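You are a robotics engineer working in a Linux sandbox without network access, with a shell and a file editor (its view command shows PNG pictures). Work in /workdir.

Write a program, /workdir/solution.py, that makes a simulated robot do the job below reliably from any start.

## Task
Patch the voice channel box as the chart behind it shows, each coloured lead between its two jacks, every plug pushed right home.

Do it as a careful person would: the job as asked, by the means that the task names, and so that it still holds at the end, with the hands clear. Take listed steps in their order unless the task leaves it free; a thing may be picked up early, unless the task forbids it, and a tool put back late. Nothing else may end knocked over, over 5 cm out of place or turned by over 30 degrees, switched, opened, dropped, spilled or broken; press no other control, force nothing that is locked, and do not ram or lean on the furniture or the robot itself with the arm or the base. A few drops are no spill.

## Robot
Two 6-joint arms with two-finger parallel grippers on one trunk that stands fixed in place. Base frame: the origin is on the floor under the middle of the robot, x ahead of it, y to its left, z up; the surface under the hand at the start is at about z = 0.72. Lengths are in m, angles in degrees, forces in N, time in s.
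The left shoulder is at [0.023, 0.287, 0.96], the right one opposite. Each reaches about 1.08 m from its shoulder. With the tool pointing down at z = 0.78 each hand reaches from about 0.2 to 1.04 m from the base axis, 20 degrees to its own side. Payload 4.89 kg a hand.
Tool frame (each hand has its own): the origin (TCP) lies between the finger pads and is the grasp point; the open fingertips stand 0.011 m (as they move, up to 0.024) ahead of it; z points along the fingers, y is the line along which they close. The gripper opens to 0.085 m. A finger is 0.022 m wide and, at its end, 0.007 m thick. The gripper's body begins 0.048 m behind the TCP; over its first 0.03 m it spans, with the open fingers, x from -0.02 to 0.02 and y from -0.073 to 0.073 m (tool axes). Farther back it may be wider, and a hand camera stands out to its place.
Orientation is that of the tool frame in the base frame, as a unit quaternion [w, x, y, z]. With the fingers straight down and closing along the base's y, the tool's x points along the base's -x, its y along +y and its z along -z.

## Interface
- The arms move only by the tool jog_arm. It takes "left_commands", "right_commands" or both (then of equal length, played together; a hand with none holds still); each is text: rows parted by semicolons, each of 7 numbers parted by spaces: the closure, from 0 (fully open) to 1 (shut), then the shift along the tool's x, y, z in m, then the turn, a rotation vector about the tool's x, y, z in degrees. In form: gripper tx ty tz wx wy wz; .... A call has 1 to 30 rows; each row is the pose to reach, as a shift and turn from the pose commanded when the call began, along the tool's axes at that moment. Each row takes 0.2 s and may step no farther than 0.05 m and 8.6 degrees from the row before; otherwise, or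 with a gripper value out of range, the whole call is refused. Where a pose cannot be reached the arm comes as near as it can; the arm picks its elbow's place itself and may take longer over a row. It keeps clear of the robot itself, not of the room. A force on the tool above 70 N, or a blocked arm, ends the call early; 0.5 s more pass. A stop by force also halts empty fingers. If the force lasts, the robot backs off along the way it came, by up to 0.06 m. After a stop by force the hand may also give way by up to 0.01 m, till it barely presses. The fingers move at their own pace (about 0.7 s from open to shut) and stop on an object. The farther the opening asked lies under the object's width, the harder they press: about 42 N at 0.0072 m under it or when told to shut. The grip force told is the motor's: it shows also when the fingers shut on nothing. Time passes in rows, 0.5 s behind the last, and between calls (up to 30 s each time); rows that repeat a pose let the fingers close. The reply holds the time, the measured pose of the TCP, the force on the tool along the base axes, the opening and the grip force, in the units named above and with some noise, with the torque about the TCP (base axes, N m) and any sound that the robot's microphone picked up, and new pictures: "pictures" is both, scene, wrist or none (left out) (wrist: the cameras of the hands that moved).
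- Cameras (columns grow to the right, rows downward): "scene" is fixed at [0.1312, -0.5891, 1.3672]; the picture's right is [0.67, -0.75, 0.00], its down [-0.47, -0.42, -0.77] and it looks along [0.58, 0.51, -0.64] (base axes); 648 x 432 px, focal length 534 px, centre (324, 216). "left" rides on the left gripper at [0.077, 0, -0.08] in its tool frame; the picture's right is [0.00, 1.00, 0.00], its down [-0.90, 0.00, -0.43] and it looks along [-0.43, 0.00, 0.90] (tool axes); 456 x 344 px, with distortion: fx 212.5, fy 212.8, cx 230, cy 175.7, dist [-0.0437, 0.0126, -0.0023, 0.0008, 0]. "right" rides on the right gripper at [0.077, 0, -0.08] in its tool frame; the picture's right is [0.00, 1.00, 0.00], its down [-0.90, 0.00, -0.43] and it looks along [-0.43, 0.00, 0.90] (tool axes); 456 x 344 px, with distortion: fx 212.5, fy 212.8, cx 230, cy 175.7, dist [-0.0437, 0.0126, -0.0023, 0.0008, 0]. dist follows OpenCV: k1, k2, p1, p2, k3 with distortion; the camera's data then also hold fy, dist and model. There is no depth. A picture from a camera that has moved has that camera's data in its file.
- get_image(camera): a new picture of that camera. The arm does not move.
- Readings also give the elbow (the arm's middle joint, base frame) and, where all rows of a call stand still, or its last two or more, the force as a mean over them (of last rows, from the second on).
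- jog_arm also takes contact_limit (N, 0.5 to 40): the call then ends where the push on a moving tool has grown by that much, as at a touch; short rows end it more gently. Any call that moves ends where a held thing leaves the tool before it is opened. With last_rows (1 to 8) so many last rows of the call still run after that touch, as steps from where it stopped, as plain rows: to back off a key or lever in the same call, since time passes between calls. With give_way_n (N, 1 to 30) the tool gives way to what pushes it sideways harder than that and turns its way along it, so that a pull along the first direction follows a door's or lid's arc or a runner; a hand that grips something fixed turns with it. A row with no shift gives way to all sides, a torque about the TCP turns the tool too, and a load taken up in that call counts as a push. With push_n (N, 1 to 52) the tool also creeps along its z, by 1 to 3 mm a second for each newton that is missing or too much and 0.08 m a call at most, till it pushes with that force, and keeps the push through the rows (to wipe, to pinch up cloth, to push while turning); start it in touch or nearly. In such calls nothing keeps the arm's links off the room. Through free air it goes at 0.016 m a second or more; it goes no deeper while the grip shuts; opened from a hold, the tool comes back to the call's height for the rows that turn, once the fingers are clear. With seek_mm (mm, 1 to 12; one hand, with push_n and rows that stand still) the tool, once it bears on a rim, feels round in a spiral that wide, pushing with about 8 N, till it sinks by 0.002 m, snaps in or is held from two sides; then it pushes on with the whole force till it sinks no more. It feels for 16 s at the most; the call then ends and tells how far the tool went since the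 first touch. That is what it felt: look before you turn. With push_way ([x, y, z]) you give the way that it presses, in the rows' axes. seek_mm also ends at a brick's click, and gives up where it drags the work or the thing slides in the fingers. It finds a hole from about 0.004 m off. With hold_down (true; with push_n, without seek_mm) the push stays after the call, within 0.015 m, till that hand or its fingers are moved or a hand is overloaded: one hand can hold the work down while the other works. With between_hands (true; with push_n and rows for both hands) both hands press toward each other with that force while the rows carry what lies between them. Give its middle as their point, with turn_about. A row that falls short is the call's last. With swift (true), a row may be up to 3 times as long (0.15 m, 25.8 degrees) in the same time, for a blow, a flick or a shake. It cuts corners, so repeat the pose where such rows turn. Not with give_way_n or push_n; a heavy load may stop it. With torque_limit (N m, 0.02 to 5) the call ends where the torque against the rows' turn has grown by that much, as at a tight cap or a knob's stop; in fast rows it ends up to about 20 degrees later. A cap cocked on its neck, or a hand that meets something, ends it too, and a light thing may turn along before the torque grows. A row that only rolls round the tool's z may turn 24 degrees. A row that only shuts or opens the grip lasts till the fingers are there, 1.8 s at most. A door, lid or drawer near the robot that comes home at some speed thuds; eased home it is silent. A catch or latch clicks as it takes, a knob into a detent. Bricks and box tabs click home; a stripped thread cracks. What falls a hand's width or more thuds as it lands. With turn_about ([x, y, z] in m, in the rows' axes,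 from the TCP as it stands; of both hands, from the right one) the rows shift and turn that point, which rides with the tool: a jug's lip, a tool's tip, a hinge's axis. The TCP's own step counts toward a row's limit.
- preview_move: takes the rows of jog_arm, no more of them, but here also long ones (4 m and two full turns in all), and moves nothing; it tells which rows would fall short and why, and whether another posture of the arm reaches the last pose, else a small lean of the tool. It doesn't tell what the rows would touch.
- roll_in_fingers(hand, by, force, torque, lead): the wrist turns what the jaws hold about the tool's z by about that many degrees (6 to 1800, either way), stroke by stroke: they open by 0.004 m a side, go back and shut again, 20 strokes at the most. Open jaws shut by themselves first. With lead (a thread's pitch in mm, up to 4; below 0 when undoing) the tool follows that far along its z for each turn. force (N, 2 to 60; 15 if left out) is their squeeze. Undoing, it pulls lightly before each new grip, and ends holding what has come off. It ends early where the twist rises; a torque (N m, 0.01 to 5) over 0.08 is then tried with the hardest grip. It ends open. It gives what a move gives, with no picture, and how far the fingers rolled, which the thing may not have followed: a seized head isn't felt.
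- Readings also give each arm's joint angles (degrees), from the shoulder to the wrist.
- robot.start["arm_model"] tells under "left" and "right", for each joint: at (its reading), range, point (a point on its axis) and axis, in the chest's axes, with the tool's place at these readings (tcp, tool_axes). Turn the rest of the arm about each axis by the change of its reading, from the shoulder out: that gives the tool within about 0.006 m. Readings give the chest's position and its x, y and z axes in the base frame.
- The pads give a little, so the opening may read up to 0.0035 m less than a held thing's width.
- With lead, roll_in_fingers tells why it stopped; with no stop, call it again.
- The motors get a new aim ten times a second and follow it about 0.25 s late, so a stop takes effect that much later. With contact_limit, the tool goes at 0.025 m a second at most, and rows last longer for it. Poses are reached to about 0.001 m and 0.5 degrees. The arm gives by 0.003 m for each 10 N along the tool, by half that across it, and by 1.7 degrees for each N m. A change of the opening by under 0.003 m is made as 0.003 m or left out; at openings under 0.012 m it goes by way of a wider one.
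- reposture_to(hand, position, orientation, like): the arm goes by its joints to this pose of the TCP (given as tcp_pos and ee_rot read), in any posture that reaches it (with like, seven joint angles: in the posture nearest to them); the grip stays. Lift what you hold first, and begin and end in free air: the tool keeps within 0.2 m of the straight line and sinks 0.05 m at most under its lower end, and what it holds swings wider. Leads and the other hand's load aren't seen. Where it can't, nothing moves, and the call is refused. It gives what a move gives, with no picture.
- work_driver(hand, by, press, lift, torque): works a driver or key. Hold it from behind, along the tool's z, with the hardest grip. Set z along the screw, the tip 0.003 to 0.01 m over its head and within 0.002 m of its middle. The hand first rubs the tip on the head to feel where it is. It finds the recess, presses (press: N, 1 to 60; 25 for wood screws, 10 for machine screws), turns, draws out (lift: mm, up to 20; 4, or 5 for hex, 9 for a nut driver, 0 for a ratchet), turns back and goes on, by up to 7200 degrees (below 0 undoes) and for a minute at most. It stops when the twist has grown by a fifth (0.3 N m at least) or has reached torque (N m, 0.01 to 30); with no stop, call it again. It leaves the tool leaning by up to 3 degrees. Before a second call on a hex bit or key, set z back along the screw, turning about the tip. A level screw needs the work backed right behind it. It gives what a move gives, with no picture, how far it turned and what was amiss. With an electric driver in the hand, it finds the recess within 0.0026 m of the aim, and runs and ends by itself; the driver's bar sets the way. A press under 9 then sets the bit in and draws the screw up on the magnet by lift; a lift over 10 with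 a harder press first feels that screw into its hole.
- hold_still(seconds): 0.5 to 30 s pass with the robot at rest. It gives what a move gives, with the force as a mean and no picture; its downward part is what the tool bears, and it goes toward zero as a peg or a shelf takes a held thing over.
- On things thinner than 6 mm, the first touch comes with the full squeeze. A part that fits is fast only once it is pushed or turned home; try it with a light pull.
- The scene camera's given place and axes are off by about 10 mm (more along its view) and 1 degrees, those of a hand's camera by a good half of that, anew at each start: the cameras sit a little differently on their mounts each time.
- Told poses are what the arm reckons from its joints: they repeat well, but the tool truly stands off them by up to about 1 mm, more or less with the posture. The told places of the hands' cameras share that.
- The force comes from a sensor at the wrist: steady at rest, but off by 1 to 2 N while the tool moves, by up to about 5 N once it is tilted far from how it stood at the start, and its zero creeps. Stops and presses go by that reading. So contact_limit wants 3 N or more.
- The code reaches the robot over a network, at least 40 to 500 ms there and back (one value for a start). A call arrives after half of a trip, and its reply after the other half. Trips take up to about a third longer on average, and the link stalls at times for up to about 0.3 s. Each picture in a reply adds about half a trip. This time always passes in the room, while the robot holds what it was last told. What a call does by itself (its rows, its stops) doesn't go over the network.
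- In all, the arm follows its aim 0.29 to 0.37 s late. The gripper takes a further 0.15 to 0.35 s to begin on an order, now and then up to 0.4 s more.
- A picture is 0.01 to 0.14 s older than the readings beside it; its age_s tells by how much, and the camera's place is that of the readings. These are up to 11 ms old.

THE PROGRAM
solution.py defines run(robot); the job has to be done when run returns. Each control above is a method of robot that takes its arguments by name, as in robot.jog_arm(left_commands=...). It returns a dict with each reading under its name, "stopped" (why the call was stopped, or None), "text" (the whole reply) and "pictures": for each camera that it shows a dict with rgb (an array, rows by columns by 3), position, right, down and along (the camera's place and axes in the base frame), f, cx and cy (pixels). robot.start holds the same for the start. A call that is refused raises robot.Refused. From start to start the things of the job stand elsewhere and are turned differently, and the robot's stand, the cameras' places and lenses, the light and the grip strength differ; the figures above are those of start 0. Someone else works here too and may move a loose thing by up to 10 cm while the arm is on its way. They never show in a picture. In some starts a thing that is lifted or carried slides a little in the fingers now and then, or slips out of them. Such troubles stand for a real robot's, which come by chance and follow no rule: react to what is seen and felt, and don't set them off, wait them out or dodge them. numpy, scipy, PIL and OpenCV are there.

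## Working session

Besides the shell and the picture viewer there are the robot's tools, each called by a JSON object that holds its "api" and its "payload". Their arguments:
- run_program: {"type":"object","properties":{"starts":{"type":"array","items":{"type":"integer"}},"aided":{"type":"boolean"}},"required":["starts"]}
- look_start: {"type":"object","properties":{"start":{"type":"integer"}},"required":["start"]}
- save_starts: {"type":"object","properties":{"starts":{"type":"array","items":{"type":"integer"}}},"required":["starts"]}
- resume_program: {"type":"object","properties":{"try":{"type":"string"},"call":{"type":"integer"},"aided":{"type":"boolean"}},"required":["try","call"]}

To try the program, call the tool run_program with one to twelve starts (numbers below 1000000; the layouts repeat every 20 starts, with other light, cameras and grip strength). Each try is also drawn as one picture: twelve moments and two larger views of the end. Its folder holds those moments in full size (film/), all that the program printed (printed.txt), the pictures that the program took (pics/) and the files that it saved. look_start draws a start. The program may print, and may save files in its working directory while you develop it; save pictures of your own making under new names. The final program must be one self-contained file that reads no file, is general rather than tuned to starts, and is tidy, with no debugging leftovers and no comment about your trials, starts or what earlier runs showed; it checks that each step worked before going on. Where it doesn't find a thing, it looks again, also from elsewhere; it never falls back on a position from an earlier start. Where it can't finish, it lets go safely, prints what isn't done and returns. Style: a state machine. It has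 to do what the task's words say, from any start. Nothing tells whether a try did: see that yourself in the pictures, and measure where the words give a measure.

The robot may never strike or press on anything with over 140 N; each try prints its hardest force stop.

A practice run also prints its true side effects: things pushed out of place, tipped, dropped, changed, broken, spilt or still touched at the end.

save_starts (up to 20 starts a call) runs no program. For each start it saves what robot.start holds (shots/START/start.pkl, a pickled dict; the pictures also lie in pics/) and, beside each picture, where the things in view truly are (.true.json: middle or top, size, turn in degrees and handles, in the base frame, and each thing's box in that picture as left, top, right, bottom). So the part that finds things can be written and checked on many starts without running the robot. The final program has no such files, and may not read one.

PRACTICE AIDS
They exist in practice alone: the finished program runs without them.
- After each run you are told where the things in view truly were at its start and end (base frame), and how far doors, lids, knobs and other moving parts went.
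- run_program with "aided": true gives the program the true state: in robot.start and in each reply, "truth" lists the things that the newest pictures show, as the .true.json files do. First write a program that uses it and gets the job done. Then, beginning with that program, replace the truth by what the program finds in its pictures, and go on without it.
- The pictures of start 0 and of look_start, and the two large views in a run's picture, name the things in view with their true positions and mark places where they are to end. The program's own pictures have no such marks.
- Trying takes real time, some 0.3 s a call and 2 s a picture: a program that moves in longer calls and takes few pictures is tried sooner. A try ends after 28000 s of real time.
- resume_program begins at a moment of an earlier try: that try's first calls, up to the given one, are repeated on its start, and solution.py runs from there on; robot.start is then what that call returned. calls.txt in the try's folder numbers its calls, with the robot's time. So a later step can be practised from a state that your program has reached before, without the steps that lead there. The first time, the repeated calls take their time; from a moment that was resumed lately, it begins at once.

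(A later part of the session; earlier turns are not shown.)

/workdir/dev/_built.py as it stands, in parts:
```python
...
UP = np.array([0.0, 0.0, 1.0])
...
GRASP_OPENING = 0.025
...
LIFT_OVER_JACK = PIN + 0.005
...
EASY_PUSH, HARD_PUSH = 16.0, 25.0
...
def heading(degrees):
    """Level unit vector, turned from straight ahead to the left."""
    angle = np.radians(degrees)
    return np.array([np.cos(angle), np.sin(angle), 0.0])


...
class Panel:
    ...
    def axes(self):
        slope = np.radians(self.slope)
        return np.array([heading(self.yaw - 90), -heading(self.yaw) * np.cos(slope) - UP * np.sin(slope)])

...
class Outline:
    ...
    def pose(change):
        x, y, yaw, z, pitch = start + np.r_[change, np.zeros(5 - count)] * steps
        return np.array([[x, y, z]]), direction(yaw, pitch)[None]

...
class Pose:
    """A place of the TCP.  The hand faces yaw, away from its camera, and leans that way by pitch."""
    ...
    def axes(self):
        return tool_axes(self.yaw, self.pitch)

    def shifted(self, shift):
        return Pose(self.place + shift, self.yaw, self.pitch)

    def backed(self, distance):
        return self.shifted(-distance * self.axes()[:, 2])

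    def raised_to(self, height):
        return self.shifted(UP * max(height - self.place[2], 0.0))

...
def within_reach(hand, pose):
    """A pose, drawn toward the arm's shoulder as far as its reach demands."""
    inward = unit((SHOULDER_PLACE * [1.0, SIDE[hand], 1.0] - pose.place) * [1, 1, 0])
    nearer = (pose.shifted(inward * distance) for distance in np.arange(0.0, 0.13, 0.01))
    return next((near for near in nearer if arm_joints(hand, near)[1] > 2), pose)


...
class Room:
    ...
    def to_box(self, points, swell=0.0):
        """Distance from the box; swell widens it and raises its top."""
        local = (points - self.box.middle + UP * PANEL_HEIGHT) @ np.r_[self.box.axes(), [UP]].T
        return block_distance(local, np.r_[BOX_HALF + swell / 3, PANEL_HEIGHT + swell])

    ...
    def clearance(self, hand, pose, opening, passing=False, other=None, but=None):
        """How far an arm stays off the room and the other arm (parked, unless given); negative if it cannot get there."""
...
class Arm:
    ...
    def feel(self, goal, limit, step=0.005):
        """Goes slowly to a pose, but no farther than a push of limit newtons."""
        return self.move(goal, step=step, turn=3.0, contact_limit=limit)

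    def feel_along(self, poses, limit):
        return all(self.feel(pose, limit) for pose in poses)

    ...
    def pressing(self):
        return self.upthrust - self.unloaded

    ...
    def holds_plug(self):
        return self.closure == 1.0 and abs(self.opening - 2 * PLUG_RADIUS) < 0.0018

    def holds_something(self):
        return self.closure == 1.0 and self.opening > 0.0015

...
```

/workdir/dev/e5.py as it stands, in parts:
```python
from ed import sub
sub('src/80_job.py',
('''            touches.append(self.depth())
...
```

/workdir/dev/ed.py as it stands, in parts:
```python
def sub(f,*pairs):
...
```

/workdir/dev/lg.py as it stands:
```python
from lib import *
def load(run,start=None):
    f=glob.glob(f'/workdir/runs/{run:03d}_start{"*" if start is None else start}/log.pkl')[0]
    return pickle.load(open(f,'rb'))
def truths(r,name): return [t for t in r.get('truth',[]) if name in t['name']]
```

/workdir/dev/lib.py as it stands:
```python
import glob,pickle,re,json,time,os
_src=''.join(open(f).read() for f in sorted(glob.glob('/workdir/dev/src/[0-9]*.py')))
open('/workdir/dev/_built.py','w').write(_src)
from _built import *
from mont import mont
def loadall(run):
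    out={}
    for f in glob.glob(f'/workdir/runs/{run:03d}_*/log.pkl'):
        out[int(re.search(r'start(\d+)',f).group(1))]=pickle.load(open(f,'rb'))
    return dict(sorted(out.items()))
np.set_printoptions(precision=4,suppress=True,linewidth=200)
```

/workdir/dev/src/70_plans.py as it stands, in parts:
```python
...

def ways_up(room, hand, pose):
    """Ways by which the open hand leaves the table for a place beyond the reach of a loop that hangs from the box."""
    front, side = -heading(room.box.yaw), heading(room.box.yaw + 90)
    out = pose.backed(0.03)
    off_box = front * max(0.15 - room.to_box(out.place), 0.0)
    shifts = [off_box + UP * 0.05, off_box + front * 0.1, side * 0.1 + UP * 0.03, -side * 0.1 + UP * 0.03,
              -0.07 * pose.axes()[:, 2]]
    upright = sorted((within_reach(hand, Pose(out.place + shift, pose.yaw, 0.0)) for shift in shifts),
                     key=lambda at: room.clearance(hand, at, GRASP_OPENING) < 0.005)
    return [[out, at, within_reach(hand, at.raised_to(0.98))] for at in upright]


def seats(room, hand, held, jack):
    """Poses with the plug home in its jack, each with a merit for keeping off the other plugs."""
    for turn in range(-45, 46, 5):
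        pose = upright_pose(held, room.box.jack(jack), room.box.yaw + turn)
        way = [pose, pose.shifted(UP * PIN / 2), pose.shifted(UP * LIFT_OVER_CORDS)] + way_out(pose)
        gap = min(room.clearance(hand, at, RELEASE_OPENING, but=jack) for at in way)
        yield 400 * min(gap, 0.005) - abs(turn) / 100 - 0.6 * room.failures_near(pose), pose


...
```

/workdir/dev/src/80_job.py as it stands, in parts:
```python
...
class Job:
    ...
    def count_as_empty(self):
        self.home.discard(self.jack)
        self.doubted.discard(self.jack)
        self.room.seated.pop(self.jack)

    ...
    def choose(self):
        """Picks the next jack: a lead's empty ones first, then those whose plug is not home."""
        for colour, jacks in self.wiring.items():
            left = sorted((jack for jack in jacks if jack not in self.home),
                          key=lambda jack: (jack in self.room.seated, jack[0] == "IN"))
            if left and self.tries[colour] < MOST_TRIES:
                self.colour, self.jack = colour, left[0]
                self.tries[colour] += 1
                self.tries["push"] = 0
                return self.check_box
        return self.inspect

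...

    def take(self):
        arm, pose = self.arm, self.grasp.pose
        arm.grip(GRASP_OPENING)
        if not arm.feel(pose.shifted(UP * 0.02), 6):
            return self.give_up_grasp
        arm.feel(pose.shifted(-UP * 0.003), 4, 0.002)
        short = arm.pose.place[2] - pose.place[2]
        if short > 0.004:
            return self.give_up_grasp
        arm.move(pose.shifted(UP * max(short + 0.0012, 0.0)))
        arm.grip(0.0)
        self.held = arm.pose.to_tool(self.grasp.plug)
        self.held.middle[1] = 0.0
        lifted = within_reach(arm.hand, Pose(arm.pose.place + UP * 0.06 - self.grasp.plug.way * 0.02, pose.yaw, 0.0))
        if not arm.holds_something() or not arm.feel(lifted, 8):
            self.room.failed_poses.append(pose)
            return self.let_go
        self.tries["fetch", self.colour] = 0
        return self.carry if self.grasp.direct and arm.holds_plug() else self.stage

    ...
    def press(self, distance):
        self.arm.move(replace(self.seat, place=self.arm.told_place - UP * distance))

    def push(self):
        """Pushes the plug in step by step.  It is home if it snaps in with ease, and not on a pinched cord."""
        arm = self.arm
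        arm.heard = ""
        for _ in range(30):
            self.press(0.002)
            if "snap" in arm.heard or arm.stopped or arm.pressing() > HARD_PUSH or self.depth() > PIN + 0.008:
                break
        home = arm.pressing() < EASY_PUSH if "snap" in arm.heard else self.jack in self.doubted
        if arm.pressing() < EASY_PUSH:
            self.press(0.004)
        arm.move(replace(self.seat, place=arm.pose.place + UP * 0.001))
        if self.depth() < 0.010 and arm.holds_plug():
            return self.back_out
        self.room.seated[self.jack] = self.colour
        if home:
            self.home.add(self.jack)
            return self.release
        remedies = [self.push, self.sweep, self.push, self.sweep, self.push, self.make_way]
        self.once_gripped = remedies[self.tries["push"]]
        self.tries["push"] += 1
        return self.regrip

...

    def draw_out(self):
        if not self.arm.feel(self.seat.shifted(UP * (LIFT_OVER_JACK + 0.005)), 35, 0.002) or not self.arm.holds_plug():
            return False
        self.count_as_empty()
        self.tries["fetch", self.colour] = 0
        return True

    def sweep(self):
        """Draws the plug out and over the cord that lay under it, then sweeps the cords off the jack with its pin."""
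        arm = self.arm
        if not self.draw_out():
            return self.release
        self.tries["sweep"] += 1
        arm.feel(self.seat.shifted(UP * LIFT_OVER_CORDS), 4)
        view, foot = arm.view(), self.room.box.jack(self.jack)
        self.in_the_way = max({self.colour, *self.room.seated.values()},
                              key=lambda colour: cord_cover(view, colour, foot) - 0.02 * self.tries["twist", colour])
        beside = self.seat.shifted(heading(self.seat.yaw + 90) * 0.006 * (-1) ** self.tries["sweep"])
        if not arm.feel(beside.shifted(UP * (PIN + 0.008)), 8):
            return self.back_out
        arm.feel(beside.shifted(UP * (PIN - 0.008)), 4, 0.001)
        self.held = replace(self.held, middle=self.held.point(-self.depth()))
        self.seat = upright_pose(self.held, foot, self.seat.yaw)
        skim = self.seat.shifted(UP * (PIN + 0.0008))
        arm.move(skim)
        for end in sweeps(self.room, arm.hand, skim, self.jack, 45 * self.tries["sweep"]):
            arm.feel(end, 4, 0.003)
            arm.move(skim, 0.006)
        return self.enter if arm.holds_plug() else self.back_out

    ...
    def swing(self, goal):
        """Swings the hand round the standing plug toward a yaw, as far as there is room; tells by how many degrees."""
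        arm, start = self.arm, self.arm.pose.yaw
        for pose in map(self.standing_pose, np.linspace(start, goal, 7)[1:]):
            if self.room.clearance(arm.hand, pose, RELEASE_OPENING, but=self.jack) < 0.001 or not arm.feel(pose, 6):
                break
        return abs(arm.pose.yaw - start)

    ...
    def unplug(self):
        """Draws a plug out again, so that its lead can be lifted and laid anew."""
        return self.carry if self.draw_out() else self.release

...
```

View /workdir/dev/z.png

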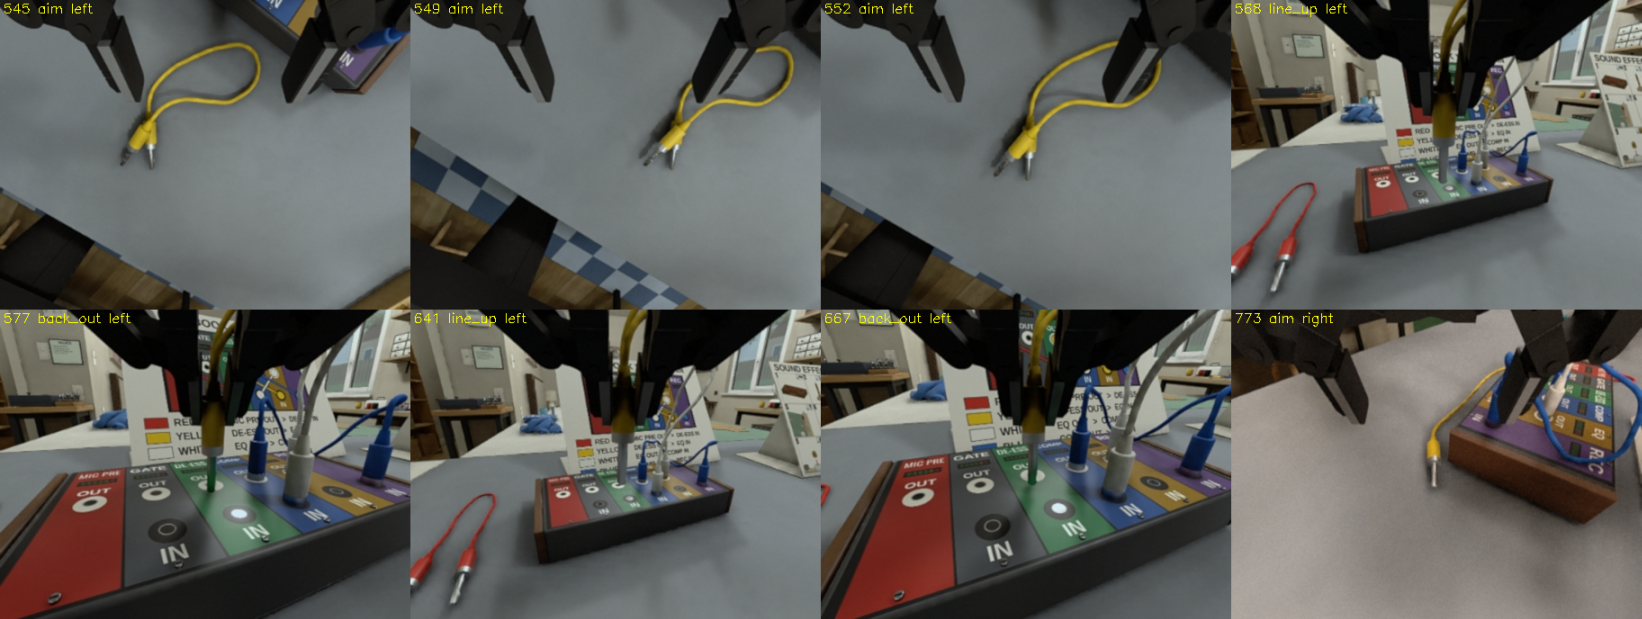

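```bash
cd /workdir/dev; python3 - <<'E'
from lg import *
st,log=load(47,10)
for n,tag,h,r in log:
    if 774<=n<=793 and 'clock' in r: print(n,tag,r[h+'_tcp_pos'],r[h+'_force'],r[h+'_torque'],r[h+'_opening'],r[h+'_ee_rot'],(r['stopped'] or '')[:70], r.get('heard',''))
    if n==773: print(r['ctx']['box'])
E
```

```text
(array([ 0.7353, -0.0386,  0.7658]), np.float64(5.724337475102398))
774 take [0.6951, -0.2254, 0.825] [-1.1, 0.6, 1.3] [-0.17, -0.25, -0.01] 0.0252 [-0.058, 0.894, -0.429, -0.118]  
775 take [0.6849, -0.2103, 0.7674] [-1.6, 0.9, 1.3] [-0.2, -0.32, -0.02] 0.0252 [-0.057, 0.897, -0.421, -0.119]  
776 take [0.6853, -0.2104, 0.7464] [-1.8, 0.5, 1.9] [-0.14, -0.34, -0.04] 0.0248 [-0.057, 0.897, -0.421, -0.119] stopped in row 13 (right hand): the force on the tool changed by as mu 
777 take [0.6852, -0.2102, 0.7476] [-1.9, 0.7, 1.2] [-0.17, -0.35, -0.05] 0.0252 [-0.057, 0.897, -0.421, -0.119]  
778 take [0.6852, -0.2102, 0.7479] [-1.7, 0.7, 2.2] [-0.13, -0.29, -0.03] 0.0132 [-0.057, 0.897, -0.421, -0.119]  
779 take [0.6818, -0.2059, 0.7651] [-1.2, 1.1, 0.3] [-0.23, -0.24, -0.03] 0.0 [-0.04, 0.901, -0.424, -0.084] stopped in row 4 (right hand): the held thing left the tool; the comma 
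780 let_go [0.6817, -0.207, 0.7647] [-1.5, -2.4, 0.3] [-0.23, -0.21, -0.04] 0.0248 [-0.039, 0.901, -0.425, -0.084]  
781 withdraw [0.6831, -0.2083, 0.7708] [-0.1, -3.1, 2.6] [-0.2, -0.29, -0.08] 0.0248 [-0.04, 0.901, -0.425, -0.083] stopped in row 3 (right hand): the force on the tool changed by as muc 
782 withdraw [0.6823, -0.2082, 0.7648] [0.2, -2.9, 3.5] [-0.27, -0.28, -0.06] 0.0248 [-0.041, 0.9, -0.426, -0.083]  
783 withdraw [0.6827, -0.2085, 0.767] [-0.7, -2.5, 2.2] [-0.16, -0.32, -0.08] 0.0248 [-0.04, 0.901, -0.425, -0.083] stopped in row 3 (right hand): the force on the tool changed by as muc 
784 withdraw [0.6826, -0.2081, 0.7652] [0.5, -4.7, 3.1] [-0.04, -0.28, -0.1] 0.0248 [-0.041, 0.9, -0.426, -0.083]  
785 withdraw [0.6823, -0.2081, 0.767] [-0.5, -2.6, 3.2] [-0.22, -0.27, -0.07] 0.0248 [-0.04, 0.901, -0.425, -0.083] stopped in row 2 (right hand): the force on the tool changed by as muc 
786 withdraw [0.6826, -0.2078, 0.7649] [0.6, -4.0, 3.5] [-0.15, -0.27, -0.09] 0.0248 [-0.041, 0.9, -0.426, -0.083]  
787 withdraw [0.682, -0.208, 0.7662] [-0.1, -3.0, 2.4] [-0.14, -0.2, -0.07] 0.0248 [-0.04, 0.9, -0.426, -0.082] stopped in row 3 (right hand): the force on the tool changed by as muc 
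788 withdraw [0.6823, -0.2077, 0.7653] [0.7, -4.3, 2.8] [-0.14, -0.26, -0.1] 0.0248 [-0.04, 0.9, -0.427, -0.081]  
789 withdraw [0.6819, -0.2081, 0.7668] [-0.7, -2.9, 2.7] [-0.13, -0.25, -0.06] 0.0248 [-0.039, 0.899, -0.428, -0.081] stopped in row 2 (right hand): the force on the tool changed by as muc 
790 withdraw [0.6821, -0.2078, 0.765] [0.8, -3.6, 3.4] [-0.24, -0.28, -0.09] 0.0248 [-0.042, 0.9, -0.425, -0.083]  
791 check_box [0.6814, -0.2065, 0.8995] [-1.7, 1.1, -0.5] [-0.19, -0.28, -0.04] 0.0853 [-0.04, 0.9, -0.425, -0.085]  
792 check_box [0.6227, -0.0494, 1.0145] [-0.2, -0.5, -0.5] [0.02, -0.06, -0.02] 0.0853 [-0.031, -0.051, 0.998, -0.002]  
```

```bash
cd /workdir/dev; python3 - <<'E'
from ed import sub
sub('src/70_plans.py',(('def ways_up','def seats'),'''def ways_up(room, hand, pose):
    """Ways by which the open hand leaves the table for a place beyond the reach of a loop that hangs from the box."""
    front, side, back = -heading(room.box.yaw), heading(room.box.yaw + 90), -pose.axes()[:, 2]
    off_box = front * max(0.15 - room.to_box(pose.backed(0.03).place), 0.0)
    legs = [(back * 0.03, off_box + UP * 0.05), (back * 0.09, off_box)]
    legs += [((way + UP) * 0.02, way * 0.09) for way in (front, side, -side)]
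    ways = []
    for first, second in legs:
        upright = within_reach(hand, Pose(pose.place + first + second, pose.yaw, 0.0))
        ways.append([pose.shifted(first), upright, within_reach(hand, upright.raised_to(0.98))])
    return sorted(ways, key=lambda way: room.clearance(hand, way[1], GRASP_OPENING) < 0.005)


'''))
sub('src/80_job.py',
("""        lifted = within_reach(arm.hand, Pose(arm.pose.place + UP * 0.06 - self.grasp.plug.way * 0.02, pose.yaw, 0.0))
        if not arm.holds_something() or not arm.feel(lifted, 8):
""","""        upright = within_reach(arm.hand, Pose(arm.pose.place + UP * 0.07 - self.grasp.plug.way * 0.02, pose.yaw, 0.0))
        if not arm.holds_something() or not arm.feel_along([arm.pose.shifted(UP * 0.03), upright], 8):
"""),
("""    def take(self):
""","""    def take(self):
        \"\"\"Grips the plug and lifts it; the hand stands up at once, for slanted it would catch in loops near the box.\"\"\"
"""),
("""        home = arm.pressing() < EASY_PUSH if "snap" in arm.heard else self.jack in self.doubted
        if arm.pressing() < EASY_PUSH:
            self.press(0.004)
""","""        easy = arm.pressing() < EASY_PUSH and not arm.stopped
        home = easy if "snap" in arm.heard else self.jack in self.doubted
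        if easy:
            self.press(0.004)
"""),
(("    def draw_out(self):","        self.tries[\"sweep\"] += 1"),'''    def draw_out(self, then):
        """Draws the gripped plug out of its jack; one that the cords tie down is pushed back for good."""
        drawn = self.arm.feel(self.seat.shifted(UP * (LIFT_OVER_JACK + 0.005)), 16, 0.002)
        if self.arm.holds_plug() and not drawn:
            self.home.discard(self.jack)
            self.doubted.add(self.jack)
            return self.push
        self.count_as_empty()
        self.tries["fetch", self.colour] = 0
        return then if self.arm.holds_something() else self.release

    def clear_jack(self):
        return self.draw_out(self.sweep)

    def sweep(self):
        """Lifts the plug over the cord that lay under it, then sweeps the cords off the jack with its pin."""
        arm = self.arm
'''),
("[self.push, self.sweep, self.push, self.sweep, self.push, self.make_way]","[self.push, self.clear_jack, self.push, self.clear_jack, self.push, self.make_way]"),
("        return self.carry if self.draw_out() else self.release","        return self.draw_out(self.carry)"),
("self.colour, self.jack = colour, left[0]","self.colour, self.jack, self.in_the_way = colour, left[0], colour"),
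("or not arm.feel(pose, 6):\n                break","or not arm.feel(pose, 12):\n                break"),
)
E
sed -n '/def draw_out/,/def make_way/p' src/80_job.py; ./build.sh
```

```text
    def draw_out(self, then):
        """Draws the gripped plug out of its jack; one that the cords tie down is pushed back for good."""
        drawn = self.arm.feel(self.seat.shifted(UP * (LIFT_OVER_JACK + 0.005)), 16, 0.002)
        if self.arm.holds_plug() and not drawn:
            self.home.discard(self.jack)
            self.doubted.add(self.jack)
            return self.push
        self.count_as_empty()
        self.tries["fetch", self.colour] = 0
        return then if self.arm.holds_something() else self.release

    def clear_jack(self):
        return self.draw_out(self.sweep)

    def sweep(self):
        """Lifts the plug over the cord that lay under it, then sweeps the cords off the jack with its pin."""
        arm = self.arm
        self.tries["sweep"] += 1
        arm.feel(self.seat.shifted(UP * LIFT_OVER_CORDS), 4)
        view, foot = arm.view(), self.room.box.jack(self.jack)
        self.in_the_way = max({self.colour, *self.room.seated.values()},
                              key=lambda colour: cord_cover(view, colour, foot) - 0.02 * self.tries["twist", colour])
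        beside = self.seat.shifted(heading(self.seat.yaw + 90) * 0.006 * (-1) ** self.tries["sweep"])
        if not arm.feel(beside.shifted(UP * (PIN + 0.008)), 8):
            return self.back_out
        arm.feel(beside.shifted(UP * (PIN - 0.008)), 4, 0.001)
        self.held = replace(self.held, middle=self.held.point(-self.depth()))
        self.seat = upright_pose(self.held, foot, self.seat.yaw)
        skim = self.seat.shifted(UP * (PIN + 0.0008))
        arm.move(skim)
        for end in sweeps(self.room, arm.hand, skim, self.jack, 45 * self.tries["sweep"]):
            arm.feel(end, 4, 0.003)
            arm.move(skim, 0.006)
        return self.enter if arm.holds_plug() else self.back_out

    def make_way(self):
1777 ../solution.py
```

```bash
cd /workdir/dev; sed -i 's/(LIFT_OVER_JACK + 0.005)), 16, 0.002)/(LIFT_OVER_JACK + 0.005)), 18, 0.002)/' src/80_job.py; ./build.sh
```

```text
1777 ../solution.py
```

{"api": "run_program", "payload": {"starts": [16,119,110,100,101,102,103,104,105,106,107,108], "aided": true}}

```text
start 16: the program ran to its end; ended at 2871 s after 1250 calls; force stops 0; side effects: none; picture: runs/048_start16/film.png
truly, at the start (base frame, m): red jumper lead middle [0.686, 0.248, 0.723]; red jumper plug middle [0.569, 0.25, 0.727], turned -115.0 degrees; red jumper plug middle [0.584, 0.283, 0.727], turned -115.0 degrees; yellow jumper lead middle [0.65, -0.114, 0.723]; yellow jumper plug middle [0.542, -0.089, 0.727], turned -66.0 degrees; yellow jumper plug middle [0.557, -0.122, 0.727], turned -66.0 degrees; white jumper lead middle [0.832, 0.446, 0.723]; white jumper plug middle [0.738, 0.378, 0.727], turned -63.0 degrees; white jumper plug middle [0.721, 0.41, 0.727], turned -63.0 degrees; blue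 jumper lead middle [0.84, -0.129, 0.723]; blue jumper plug middle [0.741, -0.095, 0.727], turned -91.0 degrees; blue jumper plug middle [0.741, -0.131, 0.727], turned -91.0 degrees; low diffuser block middle [0.635, 0.475, 0.747], turned -87.0 degrees; hinge post middle [0.501, -0.427, 0.741], turned -90.0 degrees; low diffuser block middle [0.71, 0.475, 0.747], turned -88.0 degrees; short diffuser block middle [0.635, 0.55, 0.735], turned -94.0 degrees
truly, at the end (base frame, m): red jumper lead middle [0.747, 0.188, 0.798]; red jumper plug middle [0.789, 0.183, 0.772], turned -75.0 degrees; red jumper plug middle [0.732, 0.11, 0.772], turned -128.0 degrees; yellow jumper lead middle [0.756, 0.025, 0.86]; yellow jumper plug middle [0.774, 0.103, 0.772], turned -60.0 degrees; yellow jumper plug middle [0.717, 0.03, 0.772], turned -56.0 degrees; white jumper lead middle [0.721, 0.001, 0.797]; white jumper plug middle [0.759, 0.022, 0.772], turned -125.0 degrees; white jumper plug middle [0.725, 0.07, 0.772], turned -59.0 degrees; blue jumper lead middle [0.73, 0.015, 0.795]; blue jumper plug middle [0.766, 0.062, 0.772], turned 178.0 degrees; blue jumper plug middle [0.71, -0.011, 0.772], turned 37.0 degrees; china door knob middle [0.42, -0.5, 0.733], turned -90.0 degrees; frame thumb nut middle [0.42, -0.565, 0.727], turned -90.0 degrees; door plinth middle [0.545, -0.595, 0.74], turned -90.0 degrees; hinge post middle [0.501, -0.427, 0.741], turned -90.0 degrees
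proud home 8 t 2871 locate 16 stage 3 reach_in 3 unplug 1 regrip 12 sweep 5 twist 1

start 119: the program ran to its end; ended at 2107 s after 829 calls; force stops 0; side effects: none; picture: runs/048_start119/film.png
truly, at the start (base frame, m): red jumper lead middle [0.589, 0.258, 0.723]; red jumper plug middle [0.501, 0.182, 0.727], turned -58.0 degrees; red jumper plug middle [0.482, 0.212, 0.727], turned -58.0 degrees; yellow jumper lead middle [0.735, -0.321, 0.723]; yellow jumper plug middle [0.619, -0.307, 0.727], turned -88.0 degrees; yellow jumper plug middle [0.62, -0.343, 0.727], turned -88.0 degrees; white jumper lead middle [0.807, 0.304, 0.723]; white jumper plug middle [0.707, 0.315, 0.727], turned -116.0 degrees; white jumper plug middle [0.723, 0.347, 0.727], turned -116.0 degrees; blue jumper lead middle [0.612, -0.157, 0.723]; blue jumper plug middle [0.496, -0.138, 0.727], turned -85.0 degrees; blue jumper plug middle [0.499, -0.173, 0.727], turned -85.0 degrees; tall diffuser block middle [0.735, 0.425, 0.772], turned -94.0 degrees; low diffuser block middle [0.66, 0.425, 0.747], turned -88.0 degrees; bell dome middle [0.63, -0.485, 0.729], turned -90.0 degrees; low diffuser block middle [0.585, 0.425, 0.747], turned -87.0 degrees
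truly, at the end (base frame, m): red jumper lead middle [0.613, 0.104, 0.803]; red jumper plug middle [0.635, 0.11, 0.772], turned -64.0 degrees; red jumper plug middle [0.624, 0.018, 0.772], turned -114.0 degrees; yellow jumper lead middle [0.654, -0.009, 0.797]; yellow jumper plug middle [0.663, 0.033, 0.772], turned -116.0 degrees; yellow jumper plug middle [0.653, -0.059, 0.772], turned -49.0 degrees; white jumper lead middle [0.677, -0.05, 0.801]; white jumper plug middle [0.692, -0.044, 0.772], turned -100.0 degrees; white jumper plug middle [0.638, -0.02, 0.772], turned 61.0 degrees; blue jumper lead middle [0.686, -0.037, 0.803]; blue jumper plug middle [0.667, -0.097, 0.772], turned 148.0 degrees; blue jumper plug middle [0.678, -0.006, 0.772], turned -26.0 degrees; china door knob middle [0.37, -0.55, 0.733], turned -90.0 degrees; frame thumb nut middle [0.37, -0.615, 0.727], turned -90.0 degrees; hinge post middle [0.451, -0.477, 0.741], turned -90.0 degrees; door plinth middle [0.495, -0.645, 0.74], turned -90.0 degrees
proud home 8 t 2107 locate 9 regrip 9 sweep 3 measure_box 3 stage 1 reach_in 2 twist 1

start 110: the program ran to its end; ended at 2331 s after 892 calls; force stops 0; side effects: none; picture: runs/048_start110/film.png
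truly, at the start (base frame, m): red jumper lead middle [0.771, 0.202, 0.723]; red jumper plug middle [0.657, 0.175, 0.727], turned -86.0 degrees; red jumper plug middle [0.655, 0.211, 0.727], turned -86.0 degrees; yellow jumper lead middle [0.839, -0.295, 0.723]; yellow jumper plug middle [0.738, -0.24, 0.727], turned -88.0 degrees; yellow jumper plug middle [0.739, -0.276, 0.727], turned -88.0 degrees; white jumper lead middle [0.764, 0.306, 0.723]; white jumper plug middle [0.656, 0.262, 0.727], turned -77.0 degrees; white jumper plug middle [0.648, 0.297, 0.727], turned -77.0 degrees; blue jumper lead middle [0.616, -0.279, 0.723]; blue jumper plug middle [0.54, -0.191, 0.727], turned -130.0 degrees; blue jumper plug middle [0.517, -0.218, 0.727], turned -130.0 degrees; low diffuser block middle [0.635, 0.375, 0.747], turned -87.0 degrees; low diffuser block middle [0.71, 0.375, 0.747], turned -88.0 degrees; tall diffuser block middle [0.785, 0.375, 0.772], turned -94.0 degrees; medium diffuser block middle [0.71, 0.45, 0.76], turned -87.0 degrees
truly, at the end (base frame, m): red jumper lead middle [0.68, 0.043, 0.865]; red jumper plug middle [0.694, -0.023, 0.772], turned 51.0 degrees; red jumper plug middle [0.727, 0.063, 0.772], turned -78.0 degrees; yellow jumper lead middle [0.752, -0.106, 0.831]; yellow jumper plug middle [0.736, -0.018, 0.772], turned -105.0 degrees; yellow jumper plug middle [0.703, -0.104, 0.772], turned -128.0 degrees; white jumper lead middle [0.726, -0.118, 0.8]; white jumper plug middle [0.745, -0.1, 0.772], turned -99.0 degrees; white jumper plug middle [0.699, -0.064, 0.772], turned 95.0 degrees; blue jumper lead middle [0.763, -0.116, 0.806]; blue jumper plug middle [0.741, -0.059, 0.772], turned -124.0 degrees; blue jumper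 plug middle [0.707, -0.145, 0.772], turned 36.0 degrees; china door knob middle [0.42, -0.6, 0.733], turned -90.0 degrees; hinge post middle [0.501, -0.527, 0.741], turned -90.0 degrees; frame thumb nut middle [0.42, -0.665, 0.727], turned -90.0 degrees; door plinth middle [0.545, -0.695, 0.74], turned -90.0 degrees
proud home 8 t 2331 locate 15 stage 4 reach_in 1 unplug 1 regrip 1

start 100: the program ran to its end; ended at 1335 s after 578 calls; force stops 0; side effects: none; picture: runs/048_start100/film.png
truly, at the start (base frame, m): red jumper lead middle [0.598, 0.035, 0.723]; red jumper plug middle [0.481, 0.042, 0.727], turned -120.0 degrees; red jumper plug middle [0.498, 0.073, 0.727], turned -120.0 degrees; yellow jumper lead middle [0.602, -0.305, 0.723]; yellow jumper plug middle [0.491, -0.329, 0.727], turned -62.0 degrees; yellow jumper plug middle [0.508, -0.36, 0.727], turned -62.0 degrees; white jumper lead middle [0.772, 0.152, 0.723]; white jumper plug middle [0.657, 0.134, 0.727], turned -90.0 degrees; white jumper plug middle [0.657, 0.17, 0.727], turned -90.0 degrees; blue jumper lead middle [0.717, -0.383, 0.723]; blue jumper plug middle [0.605, -0.35, 0.727], turned -98.0 degrees; blue jumper plug middle [0.6, -0.386, 0.727], turned -98.0 degrees; low diffuser block middle [0.585, 0.275, 0.747], turned -87.0 degrees; low diffuser block middle [0.66, 0.275, 0.747], turned -88.0 degrees; tall diffuser block middle [0.735, 0.275, 0.772], turned -94.0 degrees; medium diffuser block middle [0.66, 0.35, 0.76], turned -87.0 degrees
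truly, at the end (base frame, m): red jumper lead middle [0.633, -0.027, 0.797]; red jumper plug middle [0.676, -0.034, 0.772], turned -79.0 degrees; red jumper plug middle [0.616, -0.104, 0.772], turned -126.0 degrees; yellow jumper lead middle [0.637, -0.168, 0.87]; yellow jumper plug middle [0.597, -0.184, 0.772], turned 77.0 degrees; yellow jumper plug middle [0.657, -0.113, 0.772], turned -114.0 degrees; white jumper lead middle [0.637, -0.21, 0.802]; white jumper plug middle [0.638, -0.193, 0.772], turned -138.0 degrees; white jumper plug middle [0.607, -0.144, 0.772], turned -15.0 degrees; blue jumper lead middle [0.637, -0.208, 0.803]; blue jumper plug middle [0.588, -0.223, 0.772], turned 79.0 degrees; blue jumper plug middle [0.648, -0.153, 0.772], turned -142.0 degrees; hinge post middle [0.451, -0.627, 0.741], turned -90.0 degrees; china door knob middle [0.37, -0.7, 0.733], turned -90.0 degrees; frame thumb nut middle [0.37, -0.765, 0.727], turned -90.0 degrees; door plinth middle [0.495, -0.795, 0.74], turned -90.0 degrees
proud home 8 t 1334 locate 9 stage 1 regrip 1

start 101: the program ran to its end; ended at 1354 s after 620 calls; force stops 0; side effects: none; picture: runs/048_start101/film.png
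truly, at the start (base frame, m): red jumper lead middle [0.692, 0.177, 0.723]; red jumper plug middle [0.574, 0.188, 0.727], turned -115.0 degrees; red jumper plug middle [0.59, 0.221, 0.727], turned -115.0 degrees; yellow jumper lead middle [0.668, -0.225, 0.723]; yellow jumper plug middle [0.561, -0.178, 0.727], turned -105.0 degrees; yellow jumper plug middle [0.552, -0.213, 0.727], turned -105.0 degrees; white jumper lead middle [0.875, 0.243, 0.723]; white jumper plug middle [0.769, 0.29, 0.727], turned -123.0 degrees; white jumper plug middle [0.789, 0.32, 0.727], turned -123.0 degrees; blue jumper lead middle [0.633, -0.118, 0.723]; blue jumper plug middle [0.527, -0.074, 0.727], turned -80.0 degrees; blue jumper plug middle [0.533, -0.109, 0.727], turned -80.0 degrees; low diffuser block middle [0.635, 0.425, 0.747], turned -87.0 degrees; hinge post middle [0.501, -0.477, 0.741], turned -90.0 degrees; voice channel box middle [0.724, 0.011, 0.743], turned -82.0 degrees; low diffuser block middle [0.71, 0.425, 0.747], turned -88.0 degrees
truly, at the end (base frame, m): red jumper lead middle [0.684, 0.103, 0.801]; red jumper plug middle [0.712, 0.113, 0.772], turned -77.0 degrees; red jumper plug middle [0.682, 0.026, 0.772], turned -127.0 degrees; yellow jumper lead middle [0.736, -0.026, 0.802]; yellow jumper plug middle [0.693, -0.055, 0.772], turned 10.0 degrees; yellow jumper plug middle [0.724, 0.032, 0.772], turned -127.0 degrees; white jumper lead middle [0.709, -0.065, 0.794]; white jumper plug middle [0.735, -0.049, 0.772], turned -107.0 degrees; white jumper plug middle [0.688, -0.015, 0.772], turned 76.0 degrees; blue jumper lead middle [0.705, -0.031, 0.79]; blue jumper plug middle [0.729, -0.009, 0.772], turned -42.0 degrees; blue jumper plug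 middle [0.699, -0.096, 0.772], turned 98.0 degrees; china door knob middle [0.42, -0.55, 0.733], turned -90.0 degrees; frame thumb nut middle [0.42, -0.615, 0.727], turned -90.0 degrees; hinge post middle [0.501, -0.477, 0.741], turned -90.0 degrees; door plinth middle [0.545, -0.645, 0.74], turned -90.0 degrees
proud home 8 t 1354 locate 9 regrip 2 sweep 1 stage 1

start 102: the program ran to its end; ended at 1799 s after 740 calls; force stops 0; side effects: none; picture: runs/048_start102/film.png
truly, at the start (base frame, m): red jumper lead middle [0.769, 0.211, 0.723]; red jumper plug middle [0.661, 0.216, 0.727], turned -124.0 degrees; red jumper plug middle [0.681, 0.245, 0.727], turned -124.0 degrees; yellow jumper lead middle [0.806, -0.269, 0.723]; yellow jumper plug middle [0.693, -0.294, 0.727], turned -68.0 degrees; yellow jumper plug middle [0.706, -0.328, 0.727], turned -68.0 degrees; white jumper lead middle [0.721, 0.297, 0.723]; white jumper plug middle [0.604, 0.304, 0.727], turned -102.0 degrees; white jumper plug middle [0.612, 0.339, 0.727], turned -102.0 degrees; blue jumper lead middle [0.564, -0.143, 0.723]; blue jumper plug middle [0.486, -0.056, 0.727], turned -129.0 degrees; blue jumper plug middle [0.464, -0.084, 0.727], turned -129.0 degrees; tall diffuser block middle [0.735, 0.425, 0.772], turned -94.0 degrees; low diffuser block middle [0.66, 0.425, 0.747], turned -88.0 degrees; low diffuser block middle [0.585, 0.425, 0.747], turned -87.0 degrees; medium diffuser block middle [0.66, 0.5, 0.76], turned -87.0 degrees
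truly, at the end (base frame, m): red jumper lead middle [0.673, 0.139, 0.835]; red jumper plug middle [0.663, 0.051, 0.772], turned 36.0 degrees; red jumper plug middle [0.717, 0.125, 0.772], turned -74.0 degrees; yellow jumper lead middle [0.658, 0.028, 0.87]; yellow jumper plug middle [0.649, -0.03, 0.772], turned -9.0 degrees; yellow jumper plug middle [0.704, 0.044, 0.772], turned -146.0 degrees; white jumper lead middle [0.657, -0.06, 0.84]; white jumper plug middle [0.691, -0.037, 0.772], turned -115.0 degrees; white jumper plug middle [0.656, 0.01, 0.772], turned 80.0 degrees; blue jumper lead middle [0.714, -0.057, 0.804]; blue jumper plug middle [0.643, -0.071, 0.772], turned 81.0 degrees; blue jumper plug middle [0.698, 0.004, 0.772], turned -138.0 degrees; china door knob middle [0.37, -0.55, 0.733], turned -90.0 degrees; frame thumb nut middle [0.37, -0.615, 0.727], turned -90.0 degrees; hinge post middle [0.451, -0.477, 0.741], turned -90.0 degrees; door plinth middle [0.495, -0.645, 0.74], turned -90.0 degrees
proud home 8 t 1800 locate 13 stage 5

start 103: the program ran to its end; ended at 2274 s after 966 calls; force stops 0; side effects: none; picture: runs/048_start103/film.png
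truly, at the start (base frame, m): red jumper lead middle [0.689, 0.175, 0.723]; red jumper plug middle [0.573, 0.16, 0.727], turned -91.0 degrees; red jumper plug middle [0.574, 0.196, 0.727], turned -91.0 degrees; yellow jumper lead middle [0.766, -0.402, 0.723]; yellow jumper plug middle [0.668, -0.339, 0.727], turned -113.0 degrees; yellow jumper plug middle [0.654, -0.372, 0.727], turned -113.0 degrees; white jumper lead middle [0.779, 0.306, 0.723]; white jumper plug middle [0.665, 0.281, 0.727], turned -87.0 degrees; white jumper plug middle [0.663, 0.317, 0.727], turned -87.0 degrees; blue jumper lead middle [0.633, -0.199, 0.723]; blue jumper plug middle [0.52, -0.206, 0.727], turned -50.0 degrees; blue jumper plug middle [0.543, -0.233, 0.727], turned -50.0 degrees; bell dome middle [0.63, -0.535, 0.729], turned -90.0 degrees; tall diffuser block middle [0.735, 0.375, 0.772], turned -94.0 degrees; locking pin middle [0.625, -0.61, 0.745], turned -90.0 degrees; low diffuser block middle [0.66, 0.375, 0.747], turned -88.0 degrees
truly, at the end (base frame, m): red jumper lead middle [0.629, 0.026, 0.875]; red jumper plug middle [0.633, -0.032, 0.772], turned 50.0 degrees; red jumper plug middle [0.667, 0.054, 0.772], turned -79.0 degrees; yellow jumper lead middle [0.673, -0.075, 0.82]; yellow jumper plug middle [0.64, -0.113, 0.772], turned 141.0 degrees; yellow jumper plug middle [0.674, -0.028, 0.772], turned -131.0 degrees; white jumper lead middle [0.669, -0.142, 0.821]; white jumper plug middle [0.682, -0.109, 0.772], turned -99.0 degrees; white jumper plug middle [0.637, -0.072, 0.772], turned 5.0 degrees; blue jumper lead middle [0.675, -0.11, 0.814]; blue jumper plug middle [0.678, -0.068, 0.772], turned -44.0 degrees; blue jumper plug middle [0.644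, -0.154, 0.772], turned 141.0 degrees; china door knob middle [0.37, -0.6, 0.733], turned -90.0 degrees; hinge post middle [0.451, -0.527, 0.741], turned -90.0 degrees; frame thumb nut middle [0.37, -0.665, 0.727], turned -90.0 degrees; door plinth middle [0.495, -0.695, 0.74], turned -90.0 degrees
proud home 8 t 2274 measure_box 9 locate 15 stage 7 regrip 2 sweep 1 back_out 1

start 104: the program ran to its end; ended at 11558 s after 4320 calls; force stops 0; side effects: channel was pushed out of place; picture: runs/048_start104/film.png
truly, at the start (base frame, m): red jumper lead middle [0.61, 0.143, 0.723]; red jumper plug middle [0.52, 0.071, 0.727], turned -59.0 degrees; red jumper plug middle [0.501, 0.1, 0.727], turned -63.0 degrees; yellow jumper lead middle [0.839, -0.29, 0.723]; yellow jumper plug middle [0.723, -0.283, 0.727], turned -85.0 degrees; yellow jumper plug middle [0.727, -0.318, 0.727], turned -85.0 degrees; white jumper lead middle [0.634, 0.233, 0.734]; white jumper plug middle [0.532, 0.183, 0.727], turned 139.0 degrees; white jumper plug middle [0.519, 0.217, 0.727], turned -73.0 degrees; blue jumper lead middle [0.596, -0.162, 0.723]; blue jumper plug middle [0.513, -0.082, 0.727], turned -102.0 degrees; blue jumper plug middle [0.506, -0.118, 0.727], turned -102.0 degrees; voice channel box middle [0.685, -0.048, 0.743], turned -84.0 degrees; tall diffuser block middle [0.735, 0.375, 0.772], turned -94.0 degrees; low diffuser block middle [0.66, 0.375, 0.747], turned -88.0 degrees; low diffuser block middle [0.585, 0.375, 0.747], turned -87.0 degrees
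truly, at the end (base frame, m): red jumper lead middle [0.485, 0.105, 0.766]; red jumper plug middle [0.343, 0.103, 0.728], turned -83.0 degrees; red jumper plug middle [0.567, 0.147, 0.777], turned 151.0 degrees; yellow jumper lead middle [0.449, 0.227, 0.799]; yellow jumper plug middle [0.469, 0.285, 0.772], turned -66.0 degrees; yellow jumper plug middle [0.505, 0.2, 0.775], turned 107.0 degrees; white jumper lead middle [0.72, -0.072, 0.74]; white jumper plug middle [0.682, -0.165, 0.727], turned -160.0 degrees; white jumper plug middle [0.664, -0.006, 0.727], turned -83.0 degrees; blue jumper lead middle [0.415, 0.294, 0.789]; blue jumper plug middle [0.438, 0.312, 0.773], turned 138.0 degrees; blue jumper plug middle [0.473, 0.227, 0.772], turned 62.0 degrees; china door knob middle [0.37, -0.6, 0.733], turned -90.0 degrees; hinge post middle [0.451, -0.527, 0.741], turned -90.0 degrees; frame thumb nut middle [0.37, -0.665, 0.727], turned -90.0 degrees; door plinth middle [0.495, -0.695, 0.74], turned -90.0 degrees
Not done: the blue plug is not home in REC IN.
Not done: the blue plug is not home in COMP OUT.
Not done: the white plug is not home in COMP IN.
Not done: the white plug is not home in EQ OUT.
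Not done: the yellow plug is not home in EQ IN.
Not done: the yellow plug is not home in DE-ESS OUT.
Not done: the red plug is not home in MIC PRE OUT.
Not done: the red plug is not home in DE-ESS IN.
proud r[-44, 5] y[0, 3] w[-45, -45] b[1, 0] home 0 t 11558 measure_box 67 locate 63 put_down 6 back_out 1 stage 8 regrip 10 sweep 3 reach_in 10 twist 1

start 105: the program ran to its end; ended at 1917 s after 697 calls; force stops 0; side effects: none; picture: runs/048_start105/film.png
truly, at the start (base frame, m): red jumper lead middle [0.661, 0.219, 0.723]; red jumper plug middle [0.572, 0.155, 0.727], turned -51.0 degrees; red jumper plug middle [0.549, 0.183, 0.727], turned -51.0 degrees; yellow jumper lead middle [0.814, -0.395, 0.723]; yellow jumper plug middle [0.702, -0.365, 0.727], turned -96.0 degrees; yellow jumper plug middle [0.698, -0.401, 0.727], turned -96.0 degrees; white jumper lead middle [0.812, 0.297, 0.723]; white jumper plug middle [0.704, 0.256, 0.727], turned -78.0 degrees; white jumper plug middle [0.696, 0.291, 0.727], turned -78.0 degrees; blue jumper lead middle [0.624, -0.158, 0.724]; blue jumper plug middle [0.537, -0.101, 0.727], turned -75.0 degrees; blue jumper plug middle [0.546, -0.135, 0.727], turned -75.0 degrees; hinge post middle [0.501, -0.527, 0.741], turned -90.0 degrees; low diffuser block middle [0.635, 0.375, 0.747], turned -87.0 degrees; voice channel box middle [0.72, -0.037, 0.743], turned -98.0 degrees; low diffuser block middle [0.71, 0.375, 0.747], turned -88.0 degrees
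truly, at the end (base frame, m): red jumper lead middle [0.691, 0.059, 0.861]; red jumper plug middle [0.684, -0.011, 0.772], turned 127.0 degrees; red jumper plug middle [0.736, 0.065, 0.772], turned -83.0 degrees; yellow jumper lead middle [0.7, -0.053, 0.799]; yellow jumper plug middle [0.672, -0.092, 0.772], turned 100.0 degrees; yellow jumper plug middle [0.725, -0.017, 0.772], turned -143.0 degrees; white jumper lead middle [0.705, -0.091, 0.877]; white jumper plug middle [0.714, -0.098, 0.772], turned -114.0 degrees; white jumper plug middle [0.678, -0.051, 0.772], turned 126.0 degrees; blue jumper lead middle [0.724, -0.144, 0.801]; blue jumper plug middle [0.719, -0.057, 0.772], turned -58.0 degrees; blue jumper plug middle [0.666, -0.133, 0.772], turned -141.0 degrees; china door knob middle [0.42, -0.6, 0.733], turned -90.0 degrees; hinge post middle [0.501, -0.527, 0.741], turned -90.0 degrees; frame thumb nut middle [0.42, -0.665, 0.727], turned -90.0 degrees; door plinth middle [0.545, -0.695, 0.74], turned -90.0 degrees
proud home 8 t 1917 locate 12 stage 4

start 106: the program ran to its end; ended at 2120 s after 855 calls; force stops 0; side effects: none; picture: runs/048_start106/film.png
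truly, at the start (base frame, m): red jumper lead middle [0.6, 0.111, 0.725]; red jumper plug middle [0.505, 0.044, 0.727], turned -63.0 degrees; red jumper plug middle [0.489, 0.076, 0.727], turned -67.0 degrees; yellow jumper lead middle [0.713, -0.315, 0.723]; yellow jumper plug middle [0.607, -0.363, 0.727], turned -57.0 degrees; yellow jumper plug middle [0.626, -0.393, 0.727], turned -57.0 degrees; white jumper lead middle [0.651, 0.17, 0.726]; white jumper plug middle [0.539, 0.147, 0.727], turned -90.0 degrees; white jumper plug middle [0.535, 0.184, 0.727], turned -88.0 degrees; blue jumper lead middle [0.599, -0.183, 0.78]; blue jumper plug middle [0.525, -0.148, 0.727], turned -102.0 degrees; blue jumper plug middle [0.518, -0.183, 0.727], turned -102.0 degrees; voice channel box middle [0.686, -0.097, 0.743], turned -99.0 degrees; low diffuser block middle [0.535, 0.325, 0.747], turned -87.0 degrees; low diffuser block middle [0.61, 0.325, 0.747], turned -88.0 degrees; tall diffuser block middle [0.685, 0.325, 0.772], turned -94.0 degrees
truly, at the end (base frame, m): red jumper lead middle [0.66, -0.014, 0.875]; red jumper plug middle [0.65, -0.07, 0.772], turned 37.0 degrees; red jumper plug middle [0.705, 0.004, 0.772], turned -87.0 degrees; yellow jumper lead middle [0.67, -0.096, 0.799]; yellow jumper plug middle [0.692, -0.077, 0.772], turned -144.0 degrees; yellow jumper plug middle [0.637, -0.151, 0.772], turned 71.0 degrees; white jumper lead middle [0.658, -0.127, 0.793]; white jumper plug middle [0.643, -0.111, 0.772], turned 81.0 degrees; white jumper plug middle [0.678, -0.158, 0.772], turned -117.0 degrees; blue jumper lead middle [0.634, -0.125, 0.792]; blue jumper plug middle [0.63, -0.192, 0.772], turned -148.0 degrees; blue jumper plug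 middle [0.685, -0.118, 0.772], turned 177.0 degrees; hinge post middle [0.401, -0.577, 0.741], turned -90.0 degrees; china door knob middle [0.32, -0.65, 0.733], turned -90.0 degrees; locking pin middle [0.575, -0.66, 0.745], turned -90.0 degrees; door plinth middle [0.445, -0.745, 0.74], turned -90.0 degrees
proud home 8 t 2119 locate 12 stage 4 regrip 6 sweep 3

start 107: the program ran to its end; ended at 1648 s after 701 calls; force stops 0; side effects: none; picture: runs/048_start107/film.png
truly, at the start (base frame, m): red jumper lead middle [0.662, 0.051, 0.725]; red jumper plug middle [0.556, 0.019, 0.727], turned -111.0 degrees; red jumper plug middle [0.569, 0.052, 0.727], turned -111.0 degrees; yellow jumper lead middle [0.863, -0.422, 0.723]; yellow jumper plug middle [0.75, -0.394, 0.727], turned -95.0 degrees; yellow jumper plug middle [0.747, -0.43, 0.727], turned -95.0 degrees; white jumper lead middle [0.654, 0.105, 0.723]; white jumper plug middle [0.54, 0.135, 0.727], turned -125.0 degrees; white jumper plug middle [0.56, 0.165, 0.727], turned -125.0 degrees; blue jumper lead middle [0.741, -0.266, 0.723]; blue jumper plug middle [0.628, -0.301, 0.727], turned -56.0 degrees; blue jumper plug middle [0.648, -0.33, 0.727], turned -56.0 degrees; low diffuser block middle [0.635, 0.325, 0.747], turned -87.0 degrees; bell dome middle [0.68, -0.585, 0.729], turned -90.0 degrees; hinge post middle [0.501, -0.577, 0.741], turned -90.0 degrees; low diffuser block middle [0.71, 0.325, 0.747], turned -88.0 degrees
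truly, at the end (base frame, m): red jumper lead middle [0.718, 0.019, 0.796]; red jumper plug middle [0.767, 0.018, 0.772], turned -85.0 degrees; red jumper plug middle [0.712, -0.055, 0.772], turned -100.0 degrees; yellow jumper lead middle [0.728, -0.109, 0.813]; yellow jumper plug middle [0.698, -0.136, 0.772], turned 125.0 degrees; yellow jumper plug middle [0.753, -0.062, 0.772], turned -146.0 degrees; white jumper lead middle [0.727, -0.12, 0.882]; white jumper plug middle [0.705, -0.096, 0.772], turned 80.0 degrees; white jumper plug middle [0.739, -0.143, 0.772], turned -113.0 degrees; blue jumper lead middle [0.726, -0.167, 0.874]; blue jumper plug middle [0.691, -0.177, 0.772], turned 124.0 degrees; blue jumper plug middle [0.746, -0.103, 0.772], turned -105.0 degrees; china door knob middle [0.42, -0.65, 0.733], turned -90.0 degrees; hinge post middle [0.501, -0.577, 0.741], turned -90.0 degrees; frame thumb nut middle [0.42, -0.715, 0.727], turned -90.0 degrees; door plinth middle [0.545, -0.745, 0.74], turned -90.0 degrees
proud home 8 t 1648 locate 11 stage 3 regrip 2

start 108: the program ran to its end; ended at 1333 s after 548 calls; force stops 0; side effects: none; picture: runs/048_start108/film.png
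truly, at the start (base frame, m): red jumper lead middle [0.635, 0.079, 0.723]; red jumper plug middle [0.524, 0.058, 0.727], turned -112.0 degrees; red jumper plug middle [0.537, 0.092, 0.727], turned -112.0 degrees; yellow jumper lead middle [0.773, -0.357, 0.723]; yellow jumper plug middle [0.671, -0.301, 0.727], turned -110.0 degrees; yellow jumper plug middle [0.658, -0.335, 0.727], turned -110.0 degrees; white jumper lead middle [0.637, 0.206, 0.723]; white jumper plug middle [0.521, 0.209, 0.727], turned -100.0 degrees; white jumper plug middle [0.527, 0.244, 0.727], turned -100.0 degrees; blue jumper lead middle [0.666, -0.18, 0.723]; blue jumper plug middle [0.549, -0.173, 0.727], turned -67.0 degrees; blue jumper plug middle [0.563, -0.207, 0.727], turned -67.0 degrees; low diffuser block middle [0.635, 0.375, 0.747], turned -87.0 degrees; low diffuser block middle [0.71, 0.375, 0.747], turned -88.0 degrees; short diffuser block middle [0.635, 0.45, 0.735], turned -94.0 degrees; tall diffuser block middle [0.785, 0.375, 0.772], turned -94.0 degrees
truly, at the end (base frame, m): red jumper lead middle [0.732, 0.068, 0.798]; red jumper plug middle [0.774, 0.072, 0.772], turned -79.0 degrees; red jumper plug middle [0.733, -0.01, 0.772], turned -90.0 degrees; yellow jumper lead middle [0.767, -0.051, 0.83]; yellow jumper plug middle [0.734, -0.092, 0.772], turned 33.0 degrees; yellow jumper plug middle [0.775, -0.01, 0.772], turned -134.0 degrees; white jumper lead middle [0.768, -0.08, 0.8]; white jumper plug middle [0.776, -0.092, 0.772], turned -105.0 degrees; white jumper plug middle [0.734, -0.051, 0.772], turned 136.0 degrees; blue jumper lead middle [0.795, -0.136, 0.822]; blue jumper plug middle [0.776, -0.051, 0.772], turned -128.0 degrees; blue jumper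 plug middle [0.735, -0.133, 0.772], turned -127.0 degrees; china door knob middle [0.42, -0.6, 0.733], turned -90.0 degrees; hinge post middle [0.501, -0.527, 0.741], turned -90.0 degrees; frame thumb nut middle [0.42, -0.665, 0.727], turned -90.0 degrees; door plinth middle [0.545, -0.695, 0.74], turned -90.0 degrees
proud home 8 t 1333 locate 9 stage 1
```

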